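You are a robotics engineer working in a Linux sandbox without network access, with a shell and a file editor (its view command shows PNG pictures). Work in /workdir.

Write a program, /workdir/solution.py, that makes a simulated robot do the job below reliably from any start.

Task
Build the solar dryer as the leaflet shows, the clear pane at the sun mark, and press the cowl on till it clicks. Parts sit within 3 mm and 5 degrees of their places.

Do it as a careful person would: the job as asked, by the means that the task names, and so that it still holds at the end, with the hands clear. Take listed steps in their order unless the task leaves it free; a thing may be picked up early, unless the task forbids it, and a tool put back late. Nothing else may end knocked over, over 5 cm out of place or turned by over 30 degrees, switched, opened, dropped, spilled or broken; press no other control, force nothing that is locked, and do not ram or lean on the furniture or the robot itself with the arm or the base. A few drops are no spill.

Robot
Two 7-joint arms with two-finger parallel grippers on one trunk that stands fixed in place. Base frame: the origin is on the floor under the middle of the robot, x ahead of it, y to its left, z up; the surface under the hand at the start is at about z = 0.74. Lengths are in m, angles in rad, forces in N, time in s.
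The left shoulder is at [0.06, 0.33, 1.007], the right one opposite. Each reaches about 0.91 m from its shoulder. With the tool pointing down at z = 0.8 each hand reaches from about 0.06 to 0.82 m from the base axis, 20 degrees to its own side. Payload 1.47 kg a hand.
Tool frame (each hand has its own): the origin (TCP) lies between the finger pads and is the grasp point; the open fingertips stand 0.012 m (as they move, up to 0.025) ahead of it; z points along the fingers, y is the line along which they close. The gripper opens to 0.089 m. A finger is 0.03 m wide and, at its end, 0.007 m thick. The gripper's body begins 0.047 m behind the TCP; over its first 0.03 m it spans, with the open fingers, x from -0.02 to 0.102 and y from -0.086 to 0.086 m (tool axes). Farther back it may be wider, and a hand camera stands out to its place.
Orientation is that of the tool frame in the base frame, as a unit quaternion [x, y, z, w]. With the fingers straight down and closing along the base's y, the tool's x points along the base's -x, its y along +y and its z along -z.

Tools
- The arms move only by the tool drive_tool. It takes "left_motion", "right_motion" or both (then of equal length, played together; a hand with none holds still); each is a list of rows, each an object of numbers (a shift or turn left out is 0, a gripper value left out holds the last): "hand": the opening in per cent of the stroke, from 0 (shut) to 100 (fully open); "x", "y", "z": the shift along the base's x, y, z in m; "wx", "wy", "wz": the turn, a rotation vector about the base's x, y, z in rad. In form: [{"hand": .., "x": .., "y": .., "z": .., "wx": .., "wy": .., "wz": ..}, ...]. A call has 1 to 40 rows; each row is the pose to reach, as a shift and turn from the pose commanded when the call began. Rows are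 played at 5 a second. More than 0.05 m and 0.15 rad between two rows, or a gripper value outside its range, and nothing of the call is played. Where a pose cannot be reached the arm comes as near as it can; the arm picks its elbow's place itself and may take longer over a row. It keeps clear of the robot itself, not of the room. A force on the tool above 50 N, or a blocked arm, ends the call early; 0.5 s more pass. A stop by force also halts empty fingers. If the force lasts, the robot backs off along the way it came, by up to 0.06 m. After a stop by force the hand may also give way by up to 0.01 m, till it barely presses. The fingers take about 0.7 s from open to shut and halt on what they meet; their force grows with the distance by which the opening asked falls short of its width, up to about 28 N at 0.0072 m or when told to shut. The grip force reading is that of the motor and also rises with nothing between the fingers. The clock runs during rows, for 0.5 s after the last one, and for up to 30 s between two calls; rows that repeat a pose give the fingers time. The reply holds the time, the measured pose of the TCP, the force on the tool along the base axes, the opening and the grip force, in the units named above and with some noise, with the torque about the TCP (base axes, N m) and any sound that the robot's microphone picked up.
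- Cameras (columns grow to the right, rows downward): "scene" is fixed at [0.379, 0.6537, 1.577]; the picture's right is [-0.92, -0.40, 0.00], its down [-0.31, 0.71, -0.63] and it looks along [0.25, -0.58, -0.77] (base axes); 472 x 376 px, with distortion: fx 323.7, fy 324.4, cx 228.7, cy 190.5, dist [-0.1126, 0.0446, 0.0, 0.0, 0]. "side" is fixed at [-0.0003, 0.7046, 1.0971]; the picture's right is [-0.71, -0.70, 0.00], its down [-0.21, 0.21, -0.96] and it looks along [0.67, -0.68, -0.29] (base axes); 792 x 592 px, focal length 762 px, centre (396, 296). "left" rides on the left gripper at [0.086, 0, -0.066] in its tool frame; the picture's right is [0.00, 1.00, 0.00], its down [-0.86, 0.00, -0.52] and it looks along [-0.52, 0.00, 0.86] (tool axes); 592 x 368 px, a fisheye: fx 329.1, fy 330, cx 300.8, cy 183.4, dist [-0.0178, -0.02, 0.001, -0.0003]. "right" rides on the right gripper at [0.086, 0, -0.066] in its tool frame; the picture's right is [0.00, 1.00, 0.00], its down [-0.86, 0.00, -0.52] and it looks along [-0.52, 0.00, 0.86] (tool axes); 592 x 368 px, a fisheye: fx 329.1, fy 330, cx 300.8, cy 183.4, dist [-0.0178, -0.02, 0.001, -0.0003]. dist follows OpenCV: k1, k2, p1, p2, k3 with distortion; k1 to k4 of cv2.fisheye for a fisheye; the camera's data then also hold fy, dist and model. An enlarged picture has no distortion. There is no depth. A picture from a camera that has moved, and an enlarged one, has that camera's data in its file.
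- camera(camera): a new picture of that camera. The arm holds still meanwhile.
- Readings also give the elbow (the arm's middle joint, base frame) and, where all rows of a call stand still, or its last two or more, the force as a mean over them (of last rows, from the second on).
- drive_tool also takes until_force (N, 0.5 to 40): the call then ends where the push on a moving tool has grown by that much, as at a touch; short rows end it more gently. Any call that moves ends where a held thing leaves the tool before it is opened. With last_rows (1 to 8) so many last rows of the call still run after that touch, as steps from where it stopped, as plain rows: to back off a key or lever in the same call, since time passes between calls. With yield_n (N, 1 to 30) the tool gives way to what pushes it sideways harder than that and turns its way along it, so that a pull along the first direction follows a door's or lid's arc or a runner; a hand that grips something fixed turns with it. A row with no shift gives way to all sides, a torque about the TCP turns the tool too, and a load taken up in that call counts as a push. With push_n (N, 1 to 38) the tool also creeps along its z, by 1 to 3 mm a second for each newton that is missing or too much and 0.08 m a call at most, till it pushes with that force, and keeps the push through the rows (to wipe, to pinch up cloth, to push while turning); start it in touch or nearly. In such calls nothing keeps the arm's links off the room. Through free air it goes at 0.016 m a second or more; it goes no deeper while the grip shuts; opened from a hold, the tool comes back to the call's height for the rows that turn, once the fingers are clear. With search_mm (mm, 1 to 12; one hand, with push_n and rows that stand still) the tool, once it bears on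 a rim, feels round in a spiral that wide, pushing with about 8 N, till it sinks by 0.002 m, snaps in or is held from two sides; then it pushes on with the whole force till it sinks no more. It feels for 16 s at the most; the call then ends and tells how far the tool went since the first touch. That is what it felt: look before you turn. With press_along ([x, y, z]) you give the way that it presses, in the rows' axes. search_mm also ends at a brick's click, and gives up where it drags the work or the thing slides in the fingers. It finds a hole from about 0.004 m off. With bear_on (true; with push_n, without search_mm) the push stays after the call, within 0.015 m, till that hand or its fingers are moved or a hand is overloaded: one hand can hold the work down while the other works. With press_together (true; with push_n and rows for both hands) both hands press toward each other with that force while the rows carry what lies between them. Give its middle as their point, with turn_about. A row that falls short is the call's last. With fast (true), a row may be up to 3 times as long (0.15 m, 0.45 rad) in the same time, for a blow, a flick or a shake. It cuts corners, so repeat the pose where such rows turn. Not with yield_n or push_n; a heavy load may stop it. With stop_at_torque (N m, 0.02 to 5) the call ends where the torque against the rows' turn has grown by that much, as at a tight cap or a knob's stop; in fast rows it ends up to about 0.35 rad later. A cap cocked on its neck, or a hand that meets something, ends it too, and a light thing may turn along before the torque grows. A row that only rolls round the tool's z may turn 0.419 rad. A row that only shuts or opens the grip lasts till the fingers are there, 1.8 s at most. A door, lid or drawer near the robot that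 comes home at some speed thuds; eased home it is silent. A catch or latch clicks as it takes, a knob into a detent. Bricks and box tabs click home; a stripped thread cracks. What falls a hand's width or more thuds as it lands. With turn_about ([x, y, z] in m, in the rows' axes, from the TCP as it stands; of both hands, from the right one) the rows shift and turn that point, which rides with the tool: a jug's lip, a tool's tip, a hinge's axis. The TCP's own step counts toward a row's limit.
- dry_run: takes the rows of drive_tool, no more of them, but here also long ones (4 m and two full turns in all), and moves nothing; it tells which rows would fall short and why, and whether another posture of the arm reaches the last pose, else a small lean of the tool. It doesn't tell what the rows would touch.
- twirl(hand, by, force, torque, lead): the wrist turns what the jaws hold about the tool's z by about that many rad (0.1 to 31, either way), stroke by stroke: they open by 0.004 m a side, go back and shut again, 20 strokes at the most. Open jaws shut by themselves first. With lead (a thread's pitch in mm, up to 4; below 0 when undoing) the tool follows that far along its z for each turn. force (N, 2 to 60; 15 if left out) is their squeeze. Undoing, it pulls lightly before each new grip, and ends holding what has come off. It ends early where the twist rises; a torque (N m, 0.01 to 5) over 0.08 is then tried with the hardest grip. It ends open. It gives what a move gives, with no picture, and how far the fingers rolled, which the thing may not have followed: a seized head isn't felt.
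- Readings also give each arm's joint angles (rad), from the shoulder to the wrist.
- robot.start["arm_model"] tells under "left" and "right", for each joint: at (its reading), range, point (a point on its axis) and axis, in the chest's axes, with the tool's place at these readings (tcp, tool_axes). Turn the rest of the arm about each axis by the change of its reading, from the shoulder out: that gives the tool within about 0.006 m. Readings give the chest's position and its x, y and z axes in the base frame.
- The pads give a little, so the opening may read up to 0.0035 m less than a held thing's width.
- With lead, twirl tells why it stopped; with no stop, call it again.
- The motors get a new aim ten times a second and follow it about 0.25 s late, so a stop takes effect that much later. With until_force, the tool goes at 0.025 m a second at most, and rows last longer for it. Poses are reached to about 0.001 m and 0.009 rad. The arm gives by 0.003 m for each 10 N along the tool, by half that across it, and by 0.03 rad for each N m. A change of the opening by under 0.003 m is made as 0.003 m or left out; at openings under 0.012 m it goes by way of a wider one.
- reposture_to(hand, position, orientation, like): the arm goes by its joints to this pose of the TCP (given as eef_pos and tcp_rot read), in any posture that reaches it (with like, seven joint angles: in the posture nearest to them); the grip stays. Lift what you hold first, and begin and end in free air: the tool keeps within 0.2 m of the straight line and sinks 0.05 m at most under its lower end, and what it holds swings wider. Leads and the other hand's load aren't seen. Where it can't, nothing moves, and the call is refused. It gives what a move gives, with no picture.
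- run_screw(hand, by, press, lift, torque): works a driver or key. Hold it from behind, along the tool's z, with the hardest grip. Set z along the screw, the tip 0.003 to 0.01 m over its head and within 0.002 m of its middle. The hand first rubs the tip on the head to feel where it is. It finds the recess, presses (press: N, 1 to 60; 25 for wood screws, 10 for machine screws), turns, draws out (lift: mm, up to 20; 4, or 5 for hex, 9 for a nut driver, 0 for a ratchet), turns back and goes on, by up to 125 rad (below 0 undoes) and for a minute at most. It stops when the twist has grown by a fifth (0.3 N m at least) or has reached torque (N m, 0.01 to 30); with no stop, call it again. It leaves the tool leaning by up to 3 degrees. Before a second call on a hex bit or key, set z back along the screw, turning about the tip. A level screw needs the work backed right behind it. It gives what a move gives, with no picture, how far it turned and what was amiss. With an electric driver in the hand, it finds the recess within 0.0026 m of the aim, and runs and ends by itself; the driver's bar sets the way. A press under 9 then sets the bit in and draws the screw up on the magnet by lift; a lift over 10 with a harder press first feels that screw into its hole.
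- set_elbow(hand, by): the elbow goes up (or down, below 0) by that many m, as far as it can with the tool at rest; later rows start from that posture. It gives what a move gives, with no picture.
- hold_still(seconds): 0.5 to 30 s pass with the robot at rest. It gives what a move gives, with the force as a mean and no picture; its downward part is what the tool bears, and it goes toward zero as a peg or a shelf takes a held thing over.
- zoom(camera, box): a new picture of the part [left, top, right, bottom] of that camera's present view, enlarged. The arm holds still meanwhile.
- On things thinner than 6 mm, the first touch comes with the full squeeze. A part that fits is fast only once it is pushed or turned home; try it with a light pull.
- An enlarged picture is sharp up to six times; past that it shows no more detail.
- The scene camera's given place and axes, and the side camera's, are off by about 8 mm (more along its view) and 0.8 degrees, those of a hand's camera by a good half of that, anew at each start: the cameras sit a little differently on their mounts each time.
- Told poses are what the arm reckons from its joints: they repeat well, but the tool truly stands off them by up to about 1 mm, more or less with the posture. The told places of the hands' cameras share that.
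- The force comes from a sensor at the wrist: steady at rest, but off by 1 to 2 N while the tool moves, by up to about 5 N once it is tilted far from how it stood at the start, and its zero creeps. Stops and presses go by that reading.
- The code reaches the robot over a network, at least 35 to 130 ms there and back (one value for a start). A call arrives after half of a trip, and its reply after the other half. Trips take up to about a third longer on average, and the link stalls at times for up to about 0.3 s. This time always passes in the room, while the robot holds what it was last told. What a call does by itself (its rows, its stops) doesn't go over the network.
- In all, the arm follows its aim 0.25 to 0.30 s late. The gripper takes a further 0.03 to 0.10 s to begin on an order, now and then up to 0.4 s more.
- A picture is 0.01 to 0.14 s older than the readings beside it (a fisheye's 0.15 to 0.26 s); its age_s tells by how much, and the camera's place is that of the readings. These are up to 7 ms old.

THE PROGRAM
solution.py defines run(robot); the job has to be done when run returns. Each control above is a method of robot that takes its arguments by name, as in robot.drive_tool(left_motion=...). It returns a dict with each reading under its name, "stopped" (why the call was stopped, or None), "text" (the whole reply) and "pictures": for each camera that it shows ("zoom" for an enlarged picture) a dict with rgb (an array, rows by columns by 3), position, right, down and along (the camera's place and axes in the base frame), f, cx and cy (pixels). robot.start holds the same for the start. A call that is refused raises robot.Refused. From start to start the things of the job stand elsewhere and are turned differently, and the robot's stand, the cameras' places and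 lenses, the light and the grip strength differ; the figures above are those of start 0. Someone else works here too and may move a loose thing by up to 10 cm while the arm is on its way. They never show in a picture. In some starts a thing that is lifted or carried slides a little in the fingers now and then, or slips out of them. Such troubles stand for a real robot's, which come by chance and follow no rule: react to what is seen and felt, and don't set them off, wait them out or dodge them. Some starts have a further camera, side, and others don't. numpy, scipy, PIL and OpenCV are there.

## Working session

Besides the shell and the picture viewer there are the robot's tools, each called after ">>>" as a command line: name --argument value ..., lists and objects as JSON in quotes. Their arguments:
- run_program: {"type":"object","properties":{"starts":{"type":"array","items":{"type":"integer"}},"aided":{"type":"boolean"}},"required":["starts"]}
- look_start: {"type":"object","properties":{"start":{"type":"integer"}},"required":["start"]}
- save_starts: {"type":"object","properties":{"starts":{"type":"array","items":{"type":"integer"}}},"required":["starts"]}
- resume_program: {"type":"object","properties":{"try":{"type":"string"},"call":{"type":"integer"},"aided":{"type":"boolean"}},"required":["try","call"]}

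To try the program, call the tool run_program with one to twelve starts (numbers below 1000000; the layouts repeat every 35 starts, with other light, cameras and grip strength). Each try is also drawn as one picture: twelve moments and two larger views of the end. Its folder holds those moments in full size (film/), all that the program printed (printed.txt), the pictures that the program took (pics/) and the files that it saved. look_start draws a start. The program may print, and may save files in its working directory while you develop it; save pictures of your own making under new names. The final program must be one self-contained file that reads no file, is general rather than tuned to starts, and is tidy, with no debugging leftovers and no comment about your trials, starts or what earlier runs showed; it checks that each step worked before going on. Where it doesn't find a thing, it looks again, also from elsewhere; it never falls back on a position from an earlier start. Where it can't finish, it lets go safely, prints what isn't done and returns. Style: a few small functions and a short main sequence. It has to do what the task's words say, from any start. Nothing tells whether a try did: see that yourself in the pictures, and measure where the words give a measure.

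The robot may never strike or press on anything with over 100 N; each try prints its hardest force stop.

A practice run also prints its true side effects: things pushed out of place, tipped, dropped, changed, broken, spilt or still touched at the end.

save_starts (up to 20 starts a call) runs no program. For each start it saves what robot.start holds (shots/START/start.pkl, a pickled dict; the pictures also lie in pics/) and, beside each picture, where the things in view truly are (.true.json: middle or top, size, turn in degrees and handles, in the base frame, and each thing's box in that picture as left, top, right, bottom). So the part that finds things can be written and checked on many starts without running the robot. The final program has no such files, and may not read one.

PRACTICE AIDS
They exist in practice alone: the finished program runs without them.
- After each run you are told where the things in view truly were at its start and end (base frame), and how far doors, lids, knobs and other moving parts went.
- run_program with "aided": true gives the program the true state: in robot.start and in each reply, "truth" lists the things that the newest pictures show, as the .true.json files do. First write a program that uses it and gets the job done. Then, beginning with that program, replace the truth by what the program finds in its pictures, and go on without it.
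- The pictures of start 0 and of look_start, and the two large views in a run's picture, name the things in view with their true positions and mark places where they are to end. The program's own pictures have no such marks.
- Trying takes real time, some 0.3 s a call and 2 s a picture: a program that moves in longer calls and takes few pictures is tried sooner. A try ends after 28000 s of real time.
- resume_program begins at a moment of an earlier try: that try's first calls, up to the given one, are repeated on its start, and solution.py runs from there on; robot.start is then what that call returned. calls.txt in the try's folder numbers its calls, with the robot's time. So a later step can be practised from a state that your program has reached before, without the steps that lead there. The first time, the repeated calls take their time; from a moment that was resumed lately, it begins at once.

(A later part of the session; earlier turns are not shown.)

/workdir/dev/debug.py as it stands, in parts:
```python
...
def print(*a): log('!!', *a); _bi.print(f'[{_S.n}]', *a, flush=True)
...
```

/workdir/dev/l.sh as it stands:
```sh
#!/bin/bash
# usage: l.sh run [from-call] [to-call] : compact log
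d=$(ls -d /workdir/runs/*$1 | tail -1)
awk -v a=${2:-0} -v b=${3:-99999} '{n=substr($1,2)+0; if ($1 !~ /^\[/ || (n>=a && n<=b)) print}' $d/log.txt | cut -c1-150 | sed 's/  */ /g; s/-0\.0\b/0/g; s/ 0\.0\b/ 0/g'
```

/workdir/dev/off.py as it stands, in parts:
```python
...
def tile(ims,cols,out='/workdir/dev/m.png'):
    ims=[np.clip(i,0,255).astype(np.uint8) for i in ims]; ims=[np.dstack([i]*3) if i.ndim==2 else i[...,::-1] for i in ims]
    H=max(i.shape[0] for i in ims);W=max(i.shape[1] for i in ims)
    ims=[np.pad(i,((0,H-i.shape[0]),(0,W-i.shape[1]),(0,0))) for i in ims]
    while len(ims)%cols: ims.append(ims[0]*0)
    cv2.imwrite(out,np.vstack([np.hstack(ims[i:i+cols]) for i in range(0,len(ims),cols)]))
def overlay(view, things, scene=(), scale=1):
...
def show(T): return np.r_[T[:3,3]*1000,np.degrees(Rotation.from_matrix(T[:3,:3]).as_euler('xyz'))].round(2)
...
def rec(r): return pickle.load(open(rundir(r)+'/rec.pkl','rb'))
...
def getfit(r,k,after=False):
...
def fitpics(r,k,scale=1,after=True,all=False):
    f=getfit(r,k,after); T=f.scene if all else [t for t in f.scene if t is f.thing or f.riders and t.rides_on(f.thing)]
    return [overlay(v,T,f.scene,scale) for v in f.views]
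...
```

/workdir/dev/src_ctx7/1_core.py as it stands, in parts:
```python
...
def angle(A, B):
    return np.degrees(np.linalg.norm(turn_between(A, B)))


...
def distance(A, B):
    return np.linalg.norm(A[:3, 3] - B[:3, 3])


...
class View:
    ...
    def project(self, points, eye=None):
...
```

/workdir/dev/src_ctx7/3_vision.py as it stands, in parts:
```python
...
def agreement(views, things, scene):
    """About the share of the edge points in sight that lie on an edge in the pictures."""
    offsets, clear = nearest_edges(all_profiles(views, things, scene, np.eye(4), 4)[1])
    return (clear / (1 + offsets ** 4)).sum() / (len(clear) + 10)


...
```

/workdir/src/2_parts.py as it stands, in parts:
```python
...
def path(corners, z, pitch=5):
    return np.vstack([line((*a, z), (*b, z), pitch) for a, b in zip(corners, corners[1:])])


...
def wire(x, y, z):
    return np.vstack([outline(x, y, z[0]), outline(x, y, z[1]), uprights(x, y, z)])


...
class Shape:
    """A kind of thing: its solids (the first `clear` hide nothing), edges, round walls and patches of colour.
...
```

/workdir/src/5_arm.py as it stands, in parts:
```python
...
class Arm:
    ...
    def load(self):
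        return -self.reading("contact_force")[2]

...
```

```bash
cd /workdir && echo "--- 41 thermo" && dev/l.sh 024_start41 610 704 | grep -v "base +" | cut -c1-190 | tail -50
```

```text
--- 41 thermo
[613 1088s] TEXT heard: snap
[615 1092s] PRESS True
[616 1096s] MOUNT thermometer
[616 1096s] plan thermometer None
[616 1096s] plan None right cost 0.16 pick [ 479. -339. 791.] hd -90 tilt 8 put [ 479. -339. 791.] hd -90
[619 1104s] fit#443 thermometer + r 0.44 d= -1.8 -1.1 0 0 0 0.2
[619 1104s] fit#444 thermometer + r 0.43 d= 0 0 0 0 0 0.1
[619 1104s] plan thermometer None
[619 1104s] plan thermometer None
[619 1104s] plan None right cost 0.01 pick [ 478. -340. 791.] hd -90 tilt 8 put [ 478. -340. 791.] hd -90
[622 1112s] fit#445 thermometer + r 0.49 d= 0.3 0.4 0 0 0 0.1
[622 1112s] fit#446 thermometer + r 0.49 d= 0 0 0 0 0 0.1
[624 1118s] took, width 0.0048
[625 1119s] meet left seat True cost 0.06 567.4 -35.1 1178.8 -102.4 5.6 4.5 grip 2.7 -4.6 58.4 -180.0 -18.0 120.0
[635 1140s] fit#447.. best thermometer 0.63 d= -0.6 1.6 -3.4 1.0 0.4 0
[635 1140s] fit#448.. best thermometer 164.05 d= -0.1 -0.1 0 -0.2 0.1 0
[635 1140s] fit#450 thermometer rlll 0.72 d= 0 0 0 0.1 0.2 -0.3
[635 1140s] HANDED to right 0.0048
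[635 1140s] plan thermometer None
[635 1140s] meet left seat True cost 0.06 568.3 -35.1 1178.2 -101.5 7.0 5.7 grip 2.7 -4.6 58.4 -180.0 -18.0 120.0
[646 1164s] fit#451.. best thermometer 0.66 d= 0.8 1.4 0.9 1.3 0.1 0.8
[646 1164s] fit#452.. best thermometer 172.43 d= 0.1 0.1 0 0.1 -0.1 0
[646 1164s] fit#454 thermometer rlll 0.66 d= 0 0 0 0 0 0
[654 1181s] REFUSED reposture_to it found no way there; nothing moved
[654 1181s] HANDED to left 0.038
[654 1181s] plan thermometer left cost 0.06 pick [ 564. 24. 1171.] hd 171 tilt 86 put [ 530. -107. 940.] hd 30
[654 1181s] way [ 565 24 1078] [ 547 -41 1078] [ 547 -41 1078] [ 530 -107 1078]
[656 1186s] TEXT left hand out of reach, approached as far as the arm can: row 9 (row 9: the arm is stretched; short by 0.003 m and 0.052 rad)
[658 1186s] REFUSED reposture_to it found no way there; nothing moved
[659 1186s] REFUSED reposture_to it found no way there; nothing moved
[660 1188s] TEXT left hand out of reach, approached as far as the arm can: row 1 (row 1: the arm is stretched; short by 0.003 m and 0.052 rad)
[661 1189s] TEXT left hand out of reach, approached as far as the arm can: row 1 (row 1: the arm is stretched; short by 0.006 m and 0.087 rad)
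[662 1190s] TEXT left hand out of reach, approached as far as the arm can: row 1 (row 1: the arm is stretched; short by 0.006 m and 0.087 rad)
[663 1191s] TEXT left hand out of reach, approached as far as the arm can: row 1 (row 1: the arm is stretched; short by 0.005 m and 0.07 rad)
[663 1191s] !! Trying again: the thermometer was not carried through.
[665 1192s] REFUSED reposture_to it found no way there; nothing moved
[666 1192s] REFUSED reposture_to it found no way there; nothing moved
[672 1201s] MOUNT thermometer
[672 1201s] plan thermometer left cost 0.06 pick [ 351. 520. 1150.] hd -0 tilt 25 put [ 530. -107. 940.] hd 30
[672 1201s] way [350 520 915] [491 419 915] [620 327 915] [620 327 915] [581 138 915] [581 138 968] [569 81 968] [ 569 81 1021] [ 562 44 1021] 
[683 1223s] TEXT left hand out of reach, approached as far as the arm can: row 2 (row 2: the arm would meet the other arm; short by 0.022 m and 0 
[684 1224s] TEXT left hand out of reach, approached as far as the arm can: row 1 (row 1: the arm would meet the other arm; short by 0.005 m and 0 
[685 1224s] lookout 6 448.9 -248.5 1072.1 180.0 -67.0 60.0
[689 1229s] fit#460 roof lr 0.75 d= 0 0 0.1 0 0 0
[689 1229s] fit#461.. best thermometer 0.73 d= 0.9 -0.4 0.9 -0.3 -0.3 0.1
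[696 1248s] IN thermometer True rel goal 0.2 0.2 1.3 1.1 0.1 -0.3 F [-0.2 0.4 2.1] calls 7
[701 1252s] fit#468 thermometer lr 0.71 d= 0.1 -0.5 -0.1 -0.6 -0.1 -0.1
[701 1252s] SEATED thermometer True 0.3 -0.3 1.1 0.5 0 -0.4
[702 1256s] !! The solar dryer is built.
[704 1261s] END
```

```bash
cd /workdir && cat > dev/t16.py <<'EOF'
exec(open('/workdir/dev/off.py').read())
r='024_start6'
for k in range(276,280):
    f=getfit(r,k,True); f0=getfit(r,276)
    print(k,f'{f.score:.2f}',show(inv(f0.thing.pose)@f.result),[round(float(agreement([v],[f.thing],f.scene)),2) for v in f.views])
ims=fitpics(r,276,1,False)+fitpics(r,276)+fitpics(r,277)
tile([cv2.resize(i,None,fx=640/max(i.shape),fy=640/max(i.shape)) for i in ims[::2]+ims[1::2]],3)
EOF
python dev/t16.py
```

```text
276 0.42 [ 1.56 -0.02 -0.01 -0.1  -0.11 -0.16] [0.57, 0.36]
277 0.42 [ 1.59  0.07  0.02 -0.06  0.15 -0.16] [0.55, 0.36]
278 0.45 [  1.76   3.87 -10.73   1.38   0.05   0.09] [0.62, 0.35]
279 0.28 [  1.88   1.32 -24.3    0.35   0.03  -0.33] [0.19, 0.29]
```

View /workdir/dev/m.png

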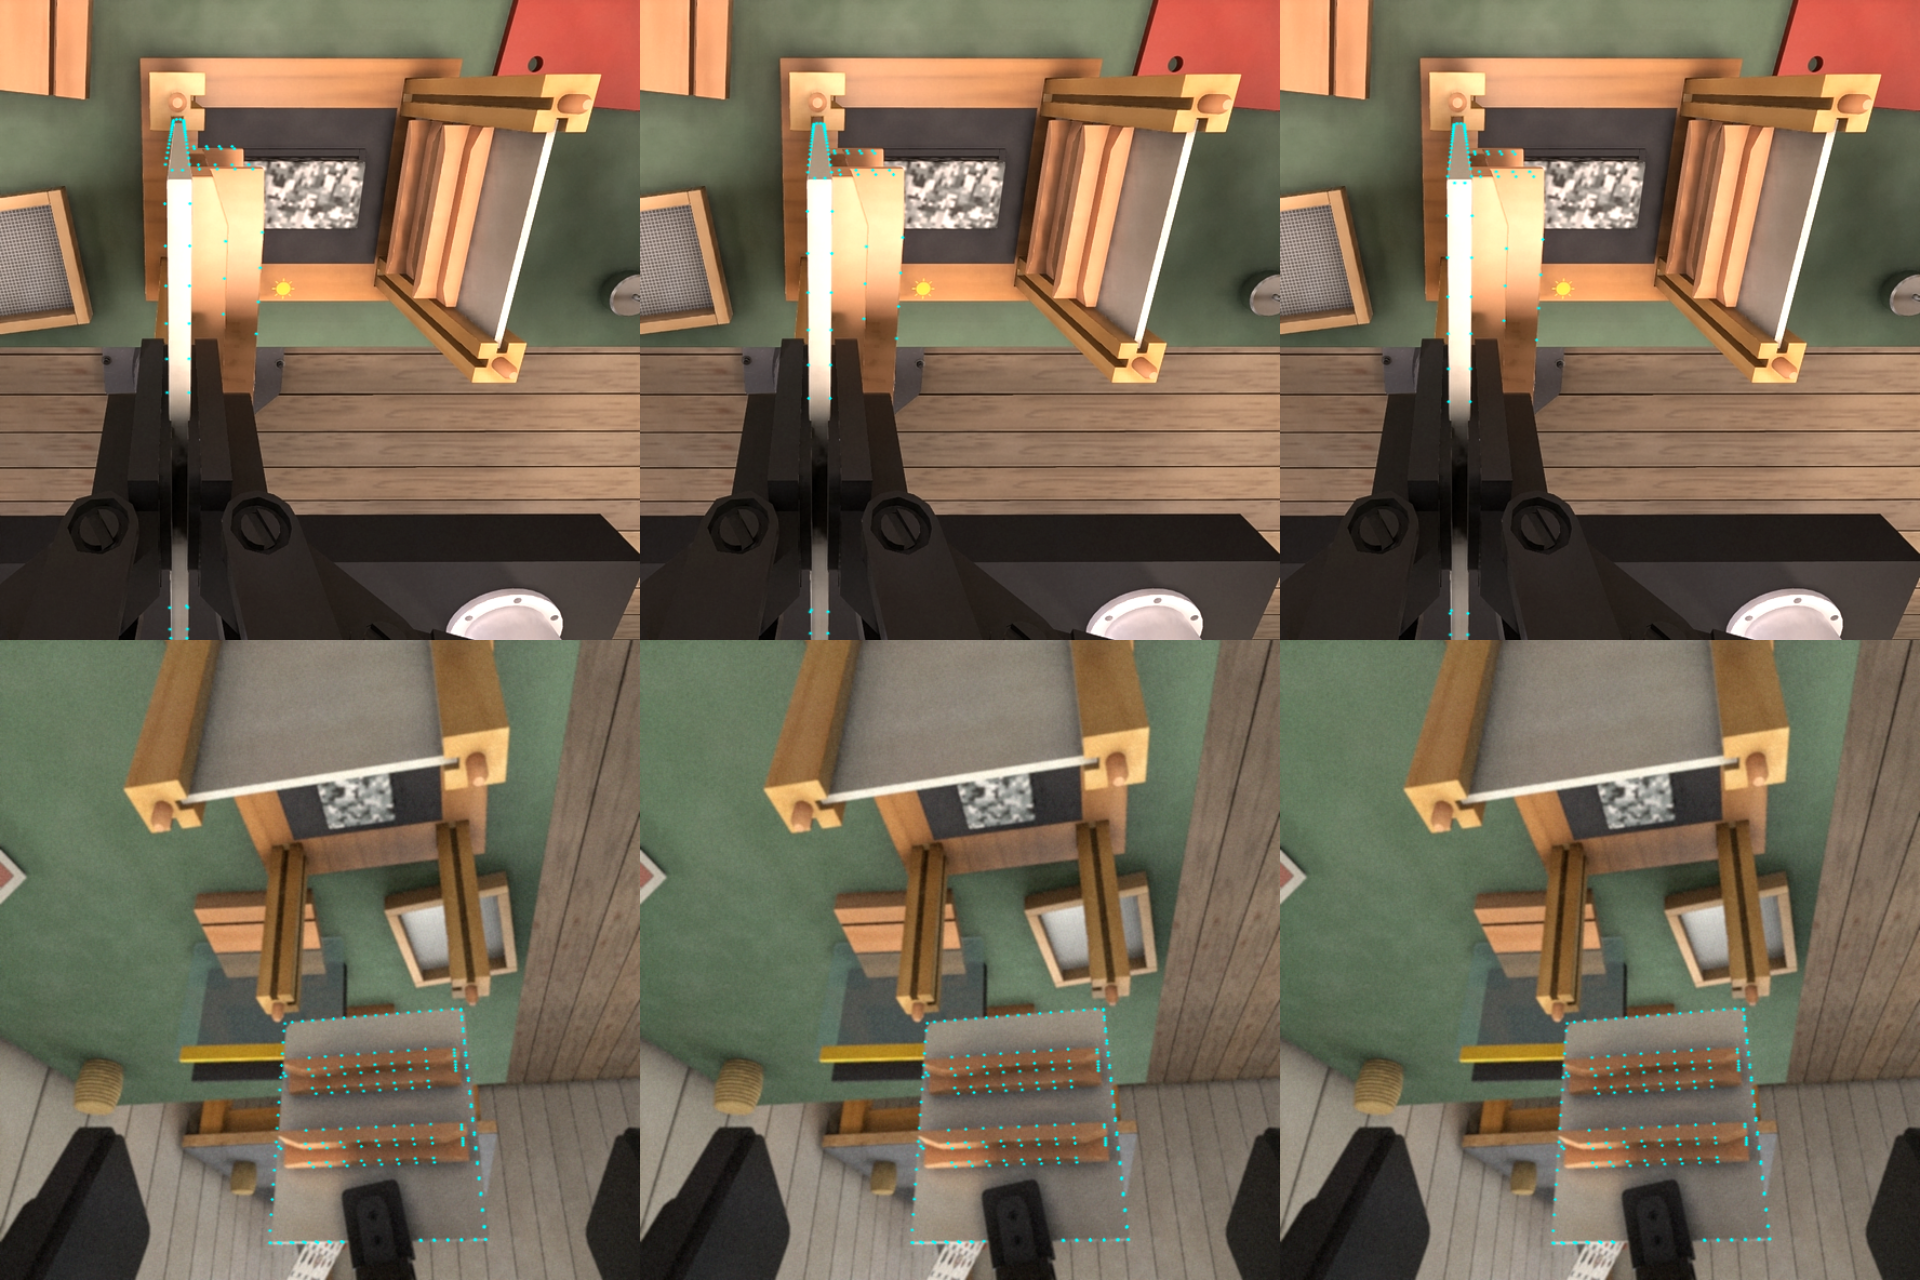

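```bash
cd /workdir && cat > dev/t17.py <<'EOF'
exec(open('/workdir/dev/off.py').read())
import collections
sc=collections.defaultdict(list)
for d in sorted(glob.glob('/workdir/runs/02[1-9]_*')):
    if not os.path.exists(d+'/rec.pkl'): continue
    F=pickle.load(open(d+'/rec.pkl','rb'))['fits']; k=0
    while k<len(F):
        f=F[k]
        if tuple(f['spread'])==(6,1,6,1,5,1):
            g=[x for x in F[k:k+13] if x['n']==f['n'] and tuple(x['spread'])==(6,1,6,1,5,1)]
            T0=f['scene'][f['thing']][1]; name=f['scene'][f['thing']][0]
            b=max(g[:4],key=lambda x:x['score']); sc[name,d[-12:].split('_')[0][-3:]>='024'].append(b['score'])
            if distance(b['result'],T0)>0.004 or angle(b['result'],T0)>3:
                near=[x['score'] for x in g[:4] if distance(x['result'],T0)<0.004]
                print(d.split('/')[-1],k,name[:8],'best %.2f'%b['score'],'d %.0f a %.0f'%(distance(b['result'],T0)*1000,angle(b['result'],T0)),'first %.2f (d %.0f)'%(g[0]['score'],distance(g[0]['result'],T0)*1000),'final %.2f'%max(x['score'] for x in g))
            k+=len(g)
        else: k+=1
for n,v in sorted(sc.items()): print(n,len(v),np.percentile(v,[0,10,50]).round(2))
EOF
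python dev/t17.py
```

```text
021_start14 254 sieve best 0.78 d 7 a 1 first 0.78 (d 7) final 0.78
021_start15 67 stone best 0.49 d 6 a 0 first 0.44 (d 6) final 0.49
022_start1 240 post best 0.77 d 4 a 0 first 0.75 (d 4) final 0.77
022_start2 65 stone best 0.51 d 5 a 0 first 0.46 (d 5) final 0.51
022_start8 221 sieve best 0.58 d 17 a 6 first 0.54 (d 5) final 0.58
022_start8 232 sieve best 0.66 d 3 a 3 first 0.66 (d 3) final 0.66
022_start8 243 sieve best 0.80 d 10 a 1 first 0.80 (d 10) final 0.80
022_start8 269 sieve best 0.84 d 6 a 5 first 0.84 (d 6) final 0.84
023_start35 112 post best 0.66 d 17 a 0 first 0.63 (d 2) final 0.68
023_start35 155 post best 0.57 d 15 a 0 first 0.55 (d 1) final 0.58
024_start36 288 sieve best 0.86 d 7 a 1 first 0.86 (d 7) final 0.86
024_start37 69 stone best 0.41 d 19 a 0 first 0.32 (d 3) final 0.41
024_start37 95 stone best 0.29 d 12 a 1 first 0.26 (d 6) final 0.29
024_start39 140 runner w best 0.74 d 9 a 1 first 0.51 (d 3) final 0.75
024_start43 107 stone best 0.59 d 7 a 0 first 0.59 (d 7) final 0.59
024_start43 352 clear pa best 0.65 d 6 a 0 first 0.64 (d 6) final 0.66
024_start47 266 roof best 0.52 d 6 a 2 first 0.52 (d 6) final 0.54
024_start6 218 post best 0.63 d 14 a 1 first 0.49 (d 3) final 0.63
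024_start6 276 runner w best 0.45 d 12 a 1 first 0.42 (d 2) final 0.46
024_start6 303 runner w best 0.46 d 12 a 5 first 0.46 (d 12) final 0.46
024_start6 321 runner w best 0.42 d 8 a 4 first 0.42 (d 8) final 0.43
024_start6 427 black pa best 0.81 d 6 a 1 first 0.81 (d 6) final 0.81
('black panel', False) 19 [0.74 0.74 0.78]
('black panel', True) 9 [0.7  0.77 0.8 ]
('clear pane', False) 19 [0.34 0.38 0.61]
('clear pane', True) 9 [0.5  0.56 0.65]
('cowl', False) 20 [0.5  0.55 0.64]
('cowl', True) 9 [0.6  0.6  0.65]
('pipe', False) 20 [0.53 0.57 0.65]
('pipe', True) 8 [0.56 0.57 0.62]
('post', False) 85 [0.48 0.57 0.69]
('post', True) 32 [0.53 0.61 0.68]
('roof', False) 21 [0.39 0.42 0.6 ]
('roof', True) 8 [0.52 0.52 0.63]
('runner wall', False) 39 [0.46 0.58 0.68]
('runner wall', True) 23 [0.42 0.45 0.65]
('sieve', False) 45 [0.58 0.73 0.8 ]
('sieve', True) 18 [0.73 0.76 0.84]
('stone', False) 22 [0.45 0.5  0.54]
('stone', True) 11 [0.29 0.38 0.52]
('thermometer', False) 17 [0.54 0.57 0.67]
('thermometer', True) 8 [0.56 0.58 0.71]
```

```bash
cd /workdir && echo "--- 37" && dev/l.sh 024_start37 80 135 | cut -c1-150 | tail -48;  dev/l.sh 024_start37 415 436 | cut -c1-150
```

```text
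--- 37
[85 146s] lookout 11 618.9 -197.5 981.2 180.0 29.0 -40.0
[89 150s] fit#66 base + lr 0.57 d= 1.4 -0.5 0 0 0 -0.1
[89 150s] fit#67 base + l 0.91 d= 0 0 0.2 0 0 0
[89 150s] fit#68 base + r 0.77 d= -0.5 1.0 -1.2 0 -0.1 0.1
[89 150s] fit#69.. best stone 0.41 d= -2.7 -0.1 -19.3 0 -0.4 0
[89 150s] fit#73.. best stone 0.38 d= 1.7 0.2 1.5 0.1 -3.5 -0.1
[89 150s] plan stone left cost 0.09 pick [490. -90. 812.] hd -90 tilt 0 put [489. -87. 810.] hd -90
[95 160s] IN stone True rel goal -0.3 -0.1 -4.7 0.1 0.1 -0.1 F [ 0.2 0. -3. ] calls 6
[100 163s] fit#82 base + lr 0.55 d= 0.1 0.3 0 0 0 0
[100 163s] fit#83 base + l 0.82 d= 0 0 -0.2 0 0 0
[100 163s] fit#84 base + r 0.74 d= -0.6 0.8 -0.8 0 -0.1 0.1
[100 163s] fit#85 stone lr 0.26 d= 1.1 -0.3 3.6 -0.2 -0.2 -0.5
[100 163s] SEATED stone False 0.8 -0.3 -1.1 -0.2 -0.2 -0.6
[101 168s] !! Trying again: the stone does not sit right.
[106 175s] fit#86 base + r 0.80 d= -1.0 1.2 0 0 0 0.1
[106 175s] fit#87 base + r 0.79 d= 0 0 0 0 0 0
[106 175s] MOUNT stone
[106 175s] plan stone left cost 0.16 pick [491. -87. 793.] hd -91 tilt 10 put [491. -87. 794.] hd -90
[109 180s] fit#88 base + l 0.77 d= 1.0 -0.8 0 0 0 -0.1
[109 180s] fit#89 stone l 0.51 d= -0.9 0.1 0 0 0 -0.2
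[109 180s] plan stone left cost 0.01 pick [490. -89. 793.] hd -91 tilt 10 put [490. -89. 794.] hd -90
[112 184s] fit#90 base + l 0.54 d= -0.3 0 0 0 0 0.1
[112 184s] fit#91 stone l 0.32 d= 0.9 -0.1 0 0 0 0.1
[114 190s] took, width 0.048
[115 191s] way [490 -88 826] [490 -88 826] [490 -88 826] [490 -88 826]
[117 193s] lookout 18 618.7 -198.4 980.6 180.0 29.0 -40.0
[121 197s] fit#92 base + lr 0.57 d= 0.3 -0.5 0 0 0 -0.1
[121 197s] fit#93 base + l 0.92 d= 0 -0.1 0.3 0 0 0
[121 197s] fit#94 base + r 0.75 d= -0.4 1.1 -1.2 0 -0.1 0.1
[121 197s] fit#95.. best stone 0.29 d= -4.5 0 -11.0 0 -1.2 0
[121 197s] !! Trying again: the stone was not seen in the hand.
[123 202s] plan place left cost 0.38 pick [490. -88. 814.] hd -90 tilt 10 put [753. 405. 783.] hd -96
[123 202s] way [490 -88 839] [497 -48 839] [501 -22 839] [501 -22 839] [514 0 839] [514 0 886] [539 42 886] [539 42 983] [690 298 983] [727 36
[416 658s] lookout 19 354.8 -91.2 1077.4 180.0 29.0 180.0
[420 662s] fit#225 base + lr 0.63 d= -0.6 -0.5 0 0 0 0.2
[420 662s] fit#226 base + l 0.78 d= 0.4 0.4 -0.3 0.1 -0.1 -0.2
[420 662s] fit#227 base + r 0.68 d= -0.9 -0.8 -0.1 -0.2 0.3 0.2
[420 662s] fit#228 post lr 0.49 d= -0.2 0 0 0 -0.1 0
[420 662s] fit#229 post lr 0.65 d= 0.1 0.1 0 0 0 0
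[420 662s] fit#230.. best black panel 0.80 d= -0.5 -0.7 0.6 0 -0.1 -0.2
[427 678s] IN black panel True rel goal 0.3 0.4 0.9 -0.2 0 -0.2 F [ 0.3 -0.4 -0.2] calls 7
[432 682s] fit#234 base + lr 0.56 d= -0.1 -0.4 0 0 0 0
[432 682s] fit#235 base + l 0.69 d= 0.3 0.2 -0.4 0 0 -0.1
[432 682s] fit#236 base + r 0.69 d= -0.9 -0.4 -0.2 -0.1 0.2 0.1
[432 682s] fit#237 black panel lr 0.46 d= 0 0.5 2.9 0.2 0.5 0
[432 682s] SEATED black panel False 0.3 1.0 3.8 0.1 0.5 -0.3
[433 687s] !! Trying again: the black panel does not sit right.
```

```bash
cd /workdir && cat > dev/t16.py <<'EOF'
exec(open('/workdir/dev/off.py').read())
r='024_start37'
ims=fitpics(r,69,1,False)+fitpics(r,85)+fitpics(r,237)
tile([cv2.resize(i,None,fx=640/max(i.shape),fy=640/max(i.shape)) for i in ims[::2]+ims[1::2]],3)
EOF
python dev/t16.py
```

```text
(no output)
```

View /workdir/dev/m.png

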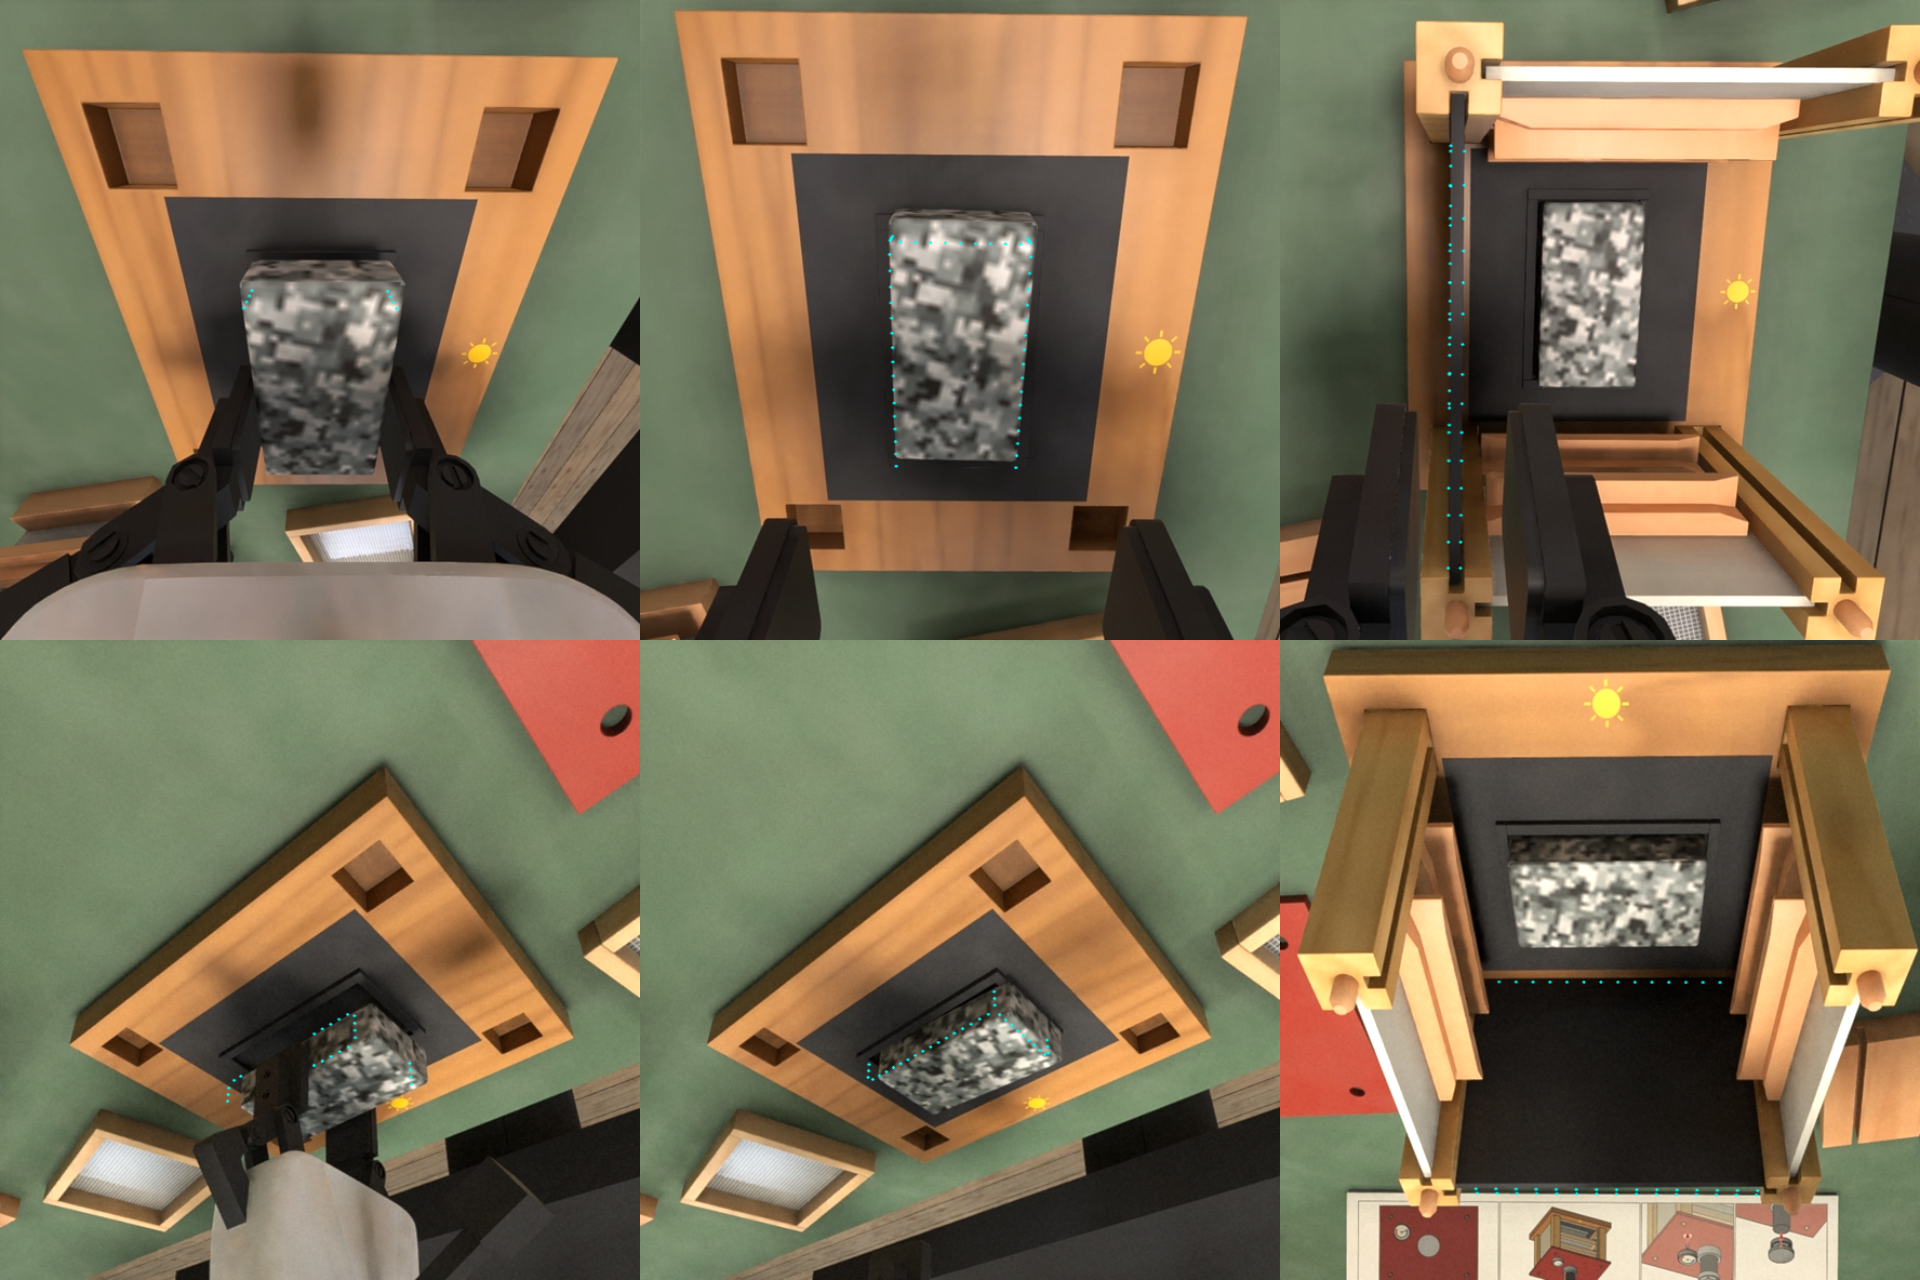

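```bash
cd /workdir && cat > dev/j.py <<'EOF'
exec(open('/workdir/dev/off.py').read())
C=rec(sys.argv[1])['calls']
for n in range(int(sys.argv[2]),int(sys.argv[3])+1):
    name,kw,r=C[n]
    if name in('reposture_to','drive_tool'):
        side=kw.get('hand') or [k for k in kw if 'motion' in k][0][:-7]
        print(n,name[:5],side[0],np.round(kw.get('position',[]),2),np.round(kw.get('like',[]),2),'->', r[:20] if isinstance(r,str) else f"{np.round(r[side+'_joint angles'],2)} {np.round(r[side+'_eef_pos'],2)}")
EOF
python dev/j.py 024_start41 636 672; echo; dev/l.sh 024_start43 432 450 | grep -v "base +" | cut -c1-150;  dev/l.sh 024_start43 740 800 | grep -v "base +" | cut -c1-150 | uniq | tail -40
```

```text
636 repos l [0.35 0.52 1.15] [-0.77 -0.7   0.    2.24  0.31  1.29 -0.81] -> [-0.73 -0.7  -0.03  2.24  0.29  1.28 -0.79] [0.35 0.52 1.15]
637 drive r [] [] -> [0.05 0.22 0.02 1.76 1.52 1.56 1.26] [ 0.57 -0.05  1.18]
638 repos r [ 0.57 -0.04  1.18] [0.08 0.21 0.   1.77 1.53 1.53 1.64] -> [0.06 0.2  0.03 1.76 1.52 1.53 1.65] [ 0.57 -0.04  1.18]
639 repos l [0.57 0.13 1.18] [-0.11  0.21  0.    1.76  1.45  1.71  1.79] -> [-0.13  0.22  0.02  1.75  1.45  1.71  1.79] [0.57 0.13 1.18]
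641 drive l [] [] -> [-0.14  0.22  0.04  1.75  1.45  1.71  0.83] [0.57 0.13 1.18]
643 drive l [] [] -> [-0.13  0.22  0.03  1.75  1.45  1.71  2.75] [0.57 0.13 1.18]
645 drive l [] [] -> [-0.15  0.22  0.04  1.75  1.45  1.7   1.79] [0.57 0.13 1.18]
647 drive l [] [] -> [-0.07  0.2   0.09  1.77  1.47  1.58  1.81] [0.57 0.07 1.17]
648 drive l [] [] -> [0.   0.21 0.14 1.78 1.51 1.47 1.81] [0.56 0.02 1.17]
649 drive l [] [] -> [0.   0.21 0.14 1.78 1.51 1.47 1.81] [0.56 0.02 1.17]
650 drive r [] [] -> [0.06 0.21 0.03 1.77 1.52 1.53 1.64] [ 0.57 -0.04  1.18]
651 drive r [] [] -> [-0.07  0.22 -0.05  1.73  1.46  1.72  1.65] [ 0.58 -0.13  1.18]
652 drive r [] [] -> [-0.07  0.22 -0.05  1.73  1.46  1.72  1.65] [ 0.58 -0.13  1.18]
653 repos r [ 0.35 -0.52  1.15] [-0.77 -0.7   0.    2.24  0.31  1.29 -0.81] -> [-0.73 -0.7  -0.03  2.24  0.29  1.28 -0.79] [ 0.35 -0.52  1.15]
654 repos l [0.56 0.02 1.22] [ 0.61  0.41  0.    0.82 -0.15  1.7   0.57] -> it found no way ther
655 drive l [] [] -> [0.   0.31 0.14 1.88 1.52 1.45 1.61] [0.56 0.02 1.08]
656 drive l [] [] -> [0.32 1.02 0.18 0.33 0.58 2.05 2.08] [ 0.55 -0.03  1.08]
657 drive l [] [] -> [0.32 1.02 0.18 0.33 0.59 2.06 2.08] [ 0.55 -0.03  1.08]
658 repos l [ 0.53 -0.11  1.09] [ 0.87  0.62  0.    0.86 -0.31  1.6   1.37] -> it found no way ther
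659 repos l [0.35 0.52 1.15] [-0.77 -0.7   0.    2.24  0.31  1.29 -0.81] -> it found no way ther
660 drive l [] [] -> [0.33 0.96 0.21 0.41 0.52 2.02 2.04] [ 0.55 -0.03  1.08]
661 drive l [] [] -> [0.32 0.95 0.28 0.44 0.44 2.   2.04] [ 0.55 -0.04  1.08]
662 drive l [] [] -> [0.32 0.95 0.34 0.43 0.38 2.   2.04] [ 0.54 -0.04  1.08]
663 drive l [] [] -> [0.34 0.96 0.37 0.4  0.31 2.   2.01] [ 0.54 -0.04  1.08]
665 repos l [0.35 0.52 1.15] [-0.77 -0.7   0.    2.24  0.31  1.29 -0.81] -> it found no way ther
666 repos l [0.35 0.52 1.15] [-0.77 -0.7   0.    2.24  0.31  1.29 -0.81] -> it found no way ther
667 drive l [] [] -> [-0.03  0.09  0.32  1.62  0.41  1.53  1.19] [0.49 0.1  1.1 ]
668 drive l [] [] -> [-0.13 -0.35  0.14  2.01  0.38  1.43  0.55] [0.45 0.24 1.11]
669 drive l [] [] -> [-0.18 -0.63 -0.1   2.2   0.21  1.35  0.01] [0.4  0.38 1.13]
670 drive l [] [] -> [-0.21 -0.76 -0.34  2.26 -0.03  1.23 -0.5 ] [0.35 0.52 1.15]
671 repos r [ 0.42 -0.12  1.1 ] [ 0.52 -0.68  0.    2.53 -0.    0.63  0.  ] -> [ 0.51 -0.68  0.    2.53 -0.    0.63  0.  ] [ 0.42 -0.12  1.1 ]

[433 768s] lookout 6 587.2 84.5 956.4 180.0 -67.0 -120.0
[438 774s] fit#249 post rl 0.70 d= -0.1 0 0 0 0 0
[438 774s] fit#250 post rl 0.81 d= -0.1 0.1 0.1 0.1 0 0
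[438 774s] fit#251 post rl 0.63 d= -0.1 0 0 0 -0.1 0
[438 774s] fit#252 post rl 0.46 d= 0 -0.1 0 0 0 0
[438 774s] fit#253.. best sieve 0.84 d= -0.1 0.5 0.3 0 -0.2 0
[442 790s] IN lower sieve True rel goal 0.1 -0.2 0.4 0.1 0 -0.1 F [-0.1 -0.5 1.3] calls 4
[447 794s] fit#260 sieve rl 0.64 d= -2.6 -0.1 -0.2 0.3 -0.2 0.1
[447 794s] SEATED lower sieve False -2.9 -0.2 0.2 0.4 -0.3 0.1
[449 799s] !! Trying again: the lower sieve does not sit right.
[740 1342s] spot thermometer 0.13 434.1 -472.1 740.0 0 0 -2.4 moved 43
[741 1342s] fit#418 thermometer + r 0.17 d= -1.6 0.2 0 0 0 -0.5
[741 1342s] fit#419 thermometer + r 0.18 d= 0 0 0 0 0 -0.2
[762 1384s] fit#426.. best thermometer 0.30 d= -3.2 -1.5 4.6 -5.5 -1.3 -77.3
[762 1384s] fit#470.. best thermometer 62.19 d= -0.1 -0.2 0 0 0 0
[762 1384s] fit#472 thermometer rrr 0.56 d= 0 0.1 0 0.1 0 0
[762 1384s] examine#426 thermometer 0.33 from [ 447. -465. 761.] to [ 444. -463. 760.] lean 92
[762 1384s] FOUND thermometer True [ 456. -472. 760.] lean 92 yaw 52 truth [ 456. -472. 759.] tilt 90 yaw 52.0
[762 1384s] plan thermometer right cost 1.64 pick [ 427. -448. 772.] hd 150 tilt 43 put [ 522. -146. 939.] hd -15
[764 1403s] fit#473 thermometer + r 0.23 d= 0.8 -2.4 0 0 0 0.7
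[764 1403s] fit#474 thermometer + r 0.25 d= -0.1 -0.2 0 0 0 0
[785 1443s] fit#481.. best thermometer 0.29 d= -8.3 -3.9 8.4 11.1 18.8 94.8
[785 1443s] fit#525.. best thermometer 49.98 d= 0.1 0.2 0 0 0 0
[785 1443s] fit#527 thermometer rrr 0.60 d= 0.2 0 0 0 0.1 0
[785 1443s] examine#481 thermometer 0.26 from [ 446. -471. 761.] to [ 443. -463. 755.] lean 91
[791 1468s] fit#528.. best thermometer 0.17 d= 3.1 -19.5 20.9 87.9 -14.6 -168.5
[791 1468s] fit#572.. best thermometer 34.36 d= -0.1 -0.2 0 -0.1 0 0
[791 1468s] fit#574 thermometer rrr 0.45 d= 0.2 -0.1 0 0 0.1 0
[791 1468s] examine#528 thermometer 0.17 from [ 855. -209. 748.] to [ 868. -192. 754.] lean 90
[797 1494s] fit#575.. best thermometer 0.28 d= 16.5 -15.8 103.2 -153.6 -7.0 146.1
[797 1494s] fit#619.. best thermometer 62.55 d= -0.4 0.2 0 0 0 0
[797 1494s] fit#621 thermometer rrr 0.61 d= -0.2 0.1 0 0 0 0
[797 1494s] examine#575 thermometer 0.27 from [888. -87. 752.] to [ 924. -110. 765.] lean 91
[797 1494s] FOUND thermometer True [ 924. -125. 765.] lean 91 yaw -167 truth [ 456. -472. 759.] tilt 90 yaw 52.0
[797 1494s] plan thermometer None
[797 1494s] plan None None
[797 1494s] !! Trying again: the thermometer is out of reach.
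```

```bash
cd /workdir && cat > dev/t16.py <<'EOF'
exec(open('/workdir/dev/off.py').read())
def mk(x,y,z0,z1): return Shape("stone",[box(x,y,(z0,z1))],[wire(x,y,(z0,z1))],ways=2)
variants={'old':STONE,'a':mk(44.7,23.8,0.8,21.2),'b':mk(45,24,0,22),'c':mk(44.4,23.4,0.6,21.4)}
import collections
R=collections.defaultdict(list)
for r in ('024_start37','024_start43','024_start39','023_start35','023_start40'):
    F=rec(r)['fits']; seen=set()
    for k,f in enumerate(F):
        ids=tuple(v['n'] for v in f['views'])
        if f['scene'][f['thing']][0]!='stone' or len(ids)>2 or ids in seen: continue
        seen.add(ids); out=[]
        for n,S in variants.items():
            g=getfit(r,k); g.thing.shape=S; T=g.thing.pose
            s=fit(g.views,g.thing,g.scene,g.spread,g.about); R[n].append(s)
            d=show(inv(T)@g.thing.pose); out.append(f'{n} {s:.2f} {d[0]:5.1f}{d[1]:5.1f}{d[2]:5.1f}')
        if r=='024_start37': print(r[-2:],k,len(ids),' | '.join(out))
for n,v in R.items(): print(n,np.percentile(v,[0,10,50,90]).round(2))
g=getfit('024_start37',237); T=g.thing.pose
print('panel tight',fit(g.views,g.thing,g.scene,(1,1,1,.5,.5,.7)),show(inv(T)@g.thing.pose))
EOF
python dev/t16.py
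```

```text
37 60 1 old 0.40   0.3  0.9 -0.0 | a 0.40  -0.0  0.9 -0.0 | b 0.30   0.2  1.1 -0.0 | c 0.40  -6.1  0.7  0.0
37 61 1 old 0.54   9.5 -3.5 -0.0 | a 0.48   1.1 -2.4 -0.0 | b 0.41   1.1 -2.3 -0.0 | c 0.46   0.9 -2.5  0.0
37 64 1 old 0.52  -0.3  0.1 -0.0 | a 0.43  -0.1  0.1 -0.0 | b 0.31   0.3  0.2 -0.0 | c 0.29  -0.8 -0.2  0.0
37 65 1 old 0.33   2.4  0.1  0.0 | a 0.38  -3.4  0.1  0.0 | b 0.30  -2.9  0.4 -0.0 | c 0.36  -3.6 -0.2  0.0
37 69 2 old 0.31  -2.6  0.2  0.8 | a 0.46  -2.6  0.5  0.2 | b 0.40  -1.4  0.5 -1.0 | c 0.39  -3.0  0.4  0.4
37 85 2 old 0.25   1.2 -0.4  2.4 | a 0.30  -1.2 -0.7 -0.6 | b 0.32  -1.1 -0.5 -1.6 | c 0.29  -0.5 -1.2 -1.5
37 89 1 old 0.44  -0.2  0.1  0.0 | a 0.42  -1.3  0.1  0.0 | b 0.45  -1.1  0.2 -0.0 | c 0.31  -1.7 -0.3  0.0
37 91 1 old 0.32   0.9 -0.1  0.0 | a 0.30  -0.3 -0.1 -0.0 | b 0.42  -0.3  0.3  0.0 | c 0.31  -0.3 -0.4  0.0
37 95 2 old 0.21  -4.2  0.2  3.9 | a 0.33  -5.1  0.6  1.5 | b 0.29   1.1  0.4  5.0 | c 0.32  -5.4  0.4  1.7
37 101 1 old 0.38  -0.0 -0.5 -0.0 | a 0.49  -4.2 -0.5  0.0 | b 0.38  -4.5 -0.2 -0.0 | c 0.40  -3.9 -0.8 -0.0
37 102 1 old 0.47   0.7 -0.1 -0.0 | a 0.52   3.5 -0.1 -0.0 | b 0.44   3.5 -0.0 -0.0 | c 0.52   3.5 -0.3  0.0
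37 105 1 old 0.48  -0.2  0.2 -0.0 | a 0.49   2.9  0.2  0.0 | b 0.36   2.9  0.5 -0.0 | c 0.40   3.2 -0.1  0.0
37 106 1 old 0.38   4.1  0.4 -0.0 | a 0.47   3.5  0.4  0.0 | b 0.37   3.0  0.7 -0.0 | c 0.41   3.9  0.0  0.0
37 110 2 old 0.51  -0.5 -0.1  0.2 | a 0.58  -0.1  0.4 -0.7 | b 0.45   1.0  0.5 -2.4 | c 0.57  -0.6  0.4 -0.3
37 117 2 old 0.52  -0.1  0.1 -0.3 | a 0.59   0.1  0.5 -0.9 | b 0.49   1.2  0.4 -1.7 | c 0.61  -0.3  0.3  0.1
37 124 2 old 0.55  -0.3  0.1 -0.1 | a 0.66  -0.2  0.1 -0.1 | b 0.64  -0.2  0.1 -1.0 | c 0.55  -0.5 -0.2  0.3
old [0.21 0.33 0.51 0.6 ]
a [0.3  0.39 0.53 0.66]
b [0.29 0.32 0.45 0.59]
c [0.29 0.32 0.43 0.57]
panel tight 0.4763241280117134 [ 0.   -0.07 -0.63  0.04 -0.05  0.04]
```

```bash
cd /workdir && cat > dev/t16.py <<'EOF'
exec(open('/workdir/dev/off.py').read())
A=Shape("stone",[box(44.7,23.8,(0.8,21.2))],[wire(44.7,23.8,(0.8,21.2))],ways=2)
ims=[];ims2=[]
for k,j in ((64,0),(65,0),(69,0),(69,1)):
    g=getfit('024_start37',k); g.thing.shape=A; v=g.views[j]
    c=g.thing.middle; px=np.linalg.norm(np.diff(v.project(np.array([c,c+0.001*v.eye[:3,0]])),axis=0))
    fit(g.views,g.thing,g.scene,g.spread,g.about)
    ims.append(overlay(v,[g.thing],g.scene))
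    n=int(px*7)|1; print(px,v.image.shape)
    v.image=cv2.morphologyEx(v.image,cv2.MORPH_CLOSE,cv2.getStructuringElement(cv2.MORPH_ELLIPSE,(n,n)))
    ims2.append(overlay(v,[],g.scene))
tile([cv2.resize(i,None,fx=480/max(i.shape),fy=480/max(i.shape)) for i in ims+ims2],4)
EOF
python dev/t16.py
```

```text
4.440928586090308 (592, 592, 3)
4.831577242983769 (592, 592, 3)
2.2636109750967535 (592, 592, 3)
1.7111241859575443 (592, 592, 3)
```

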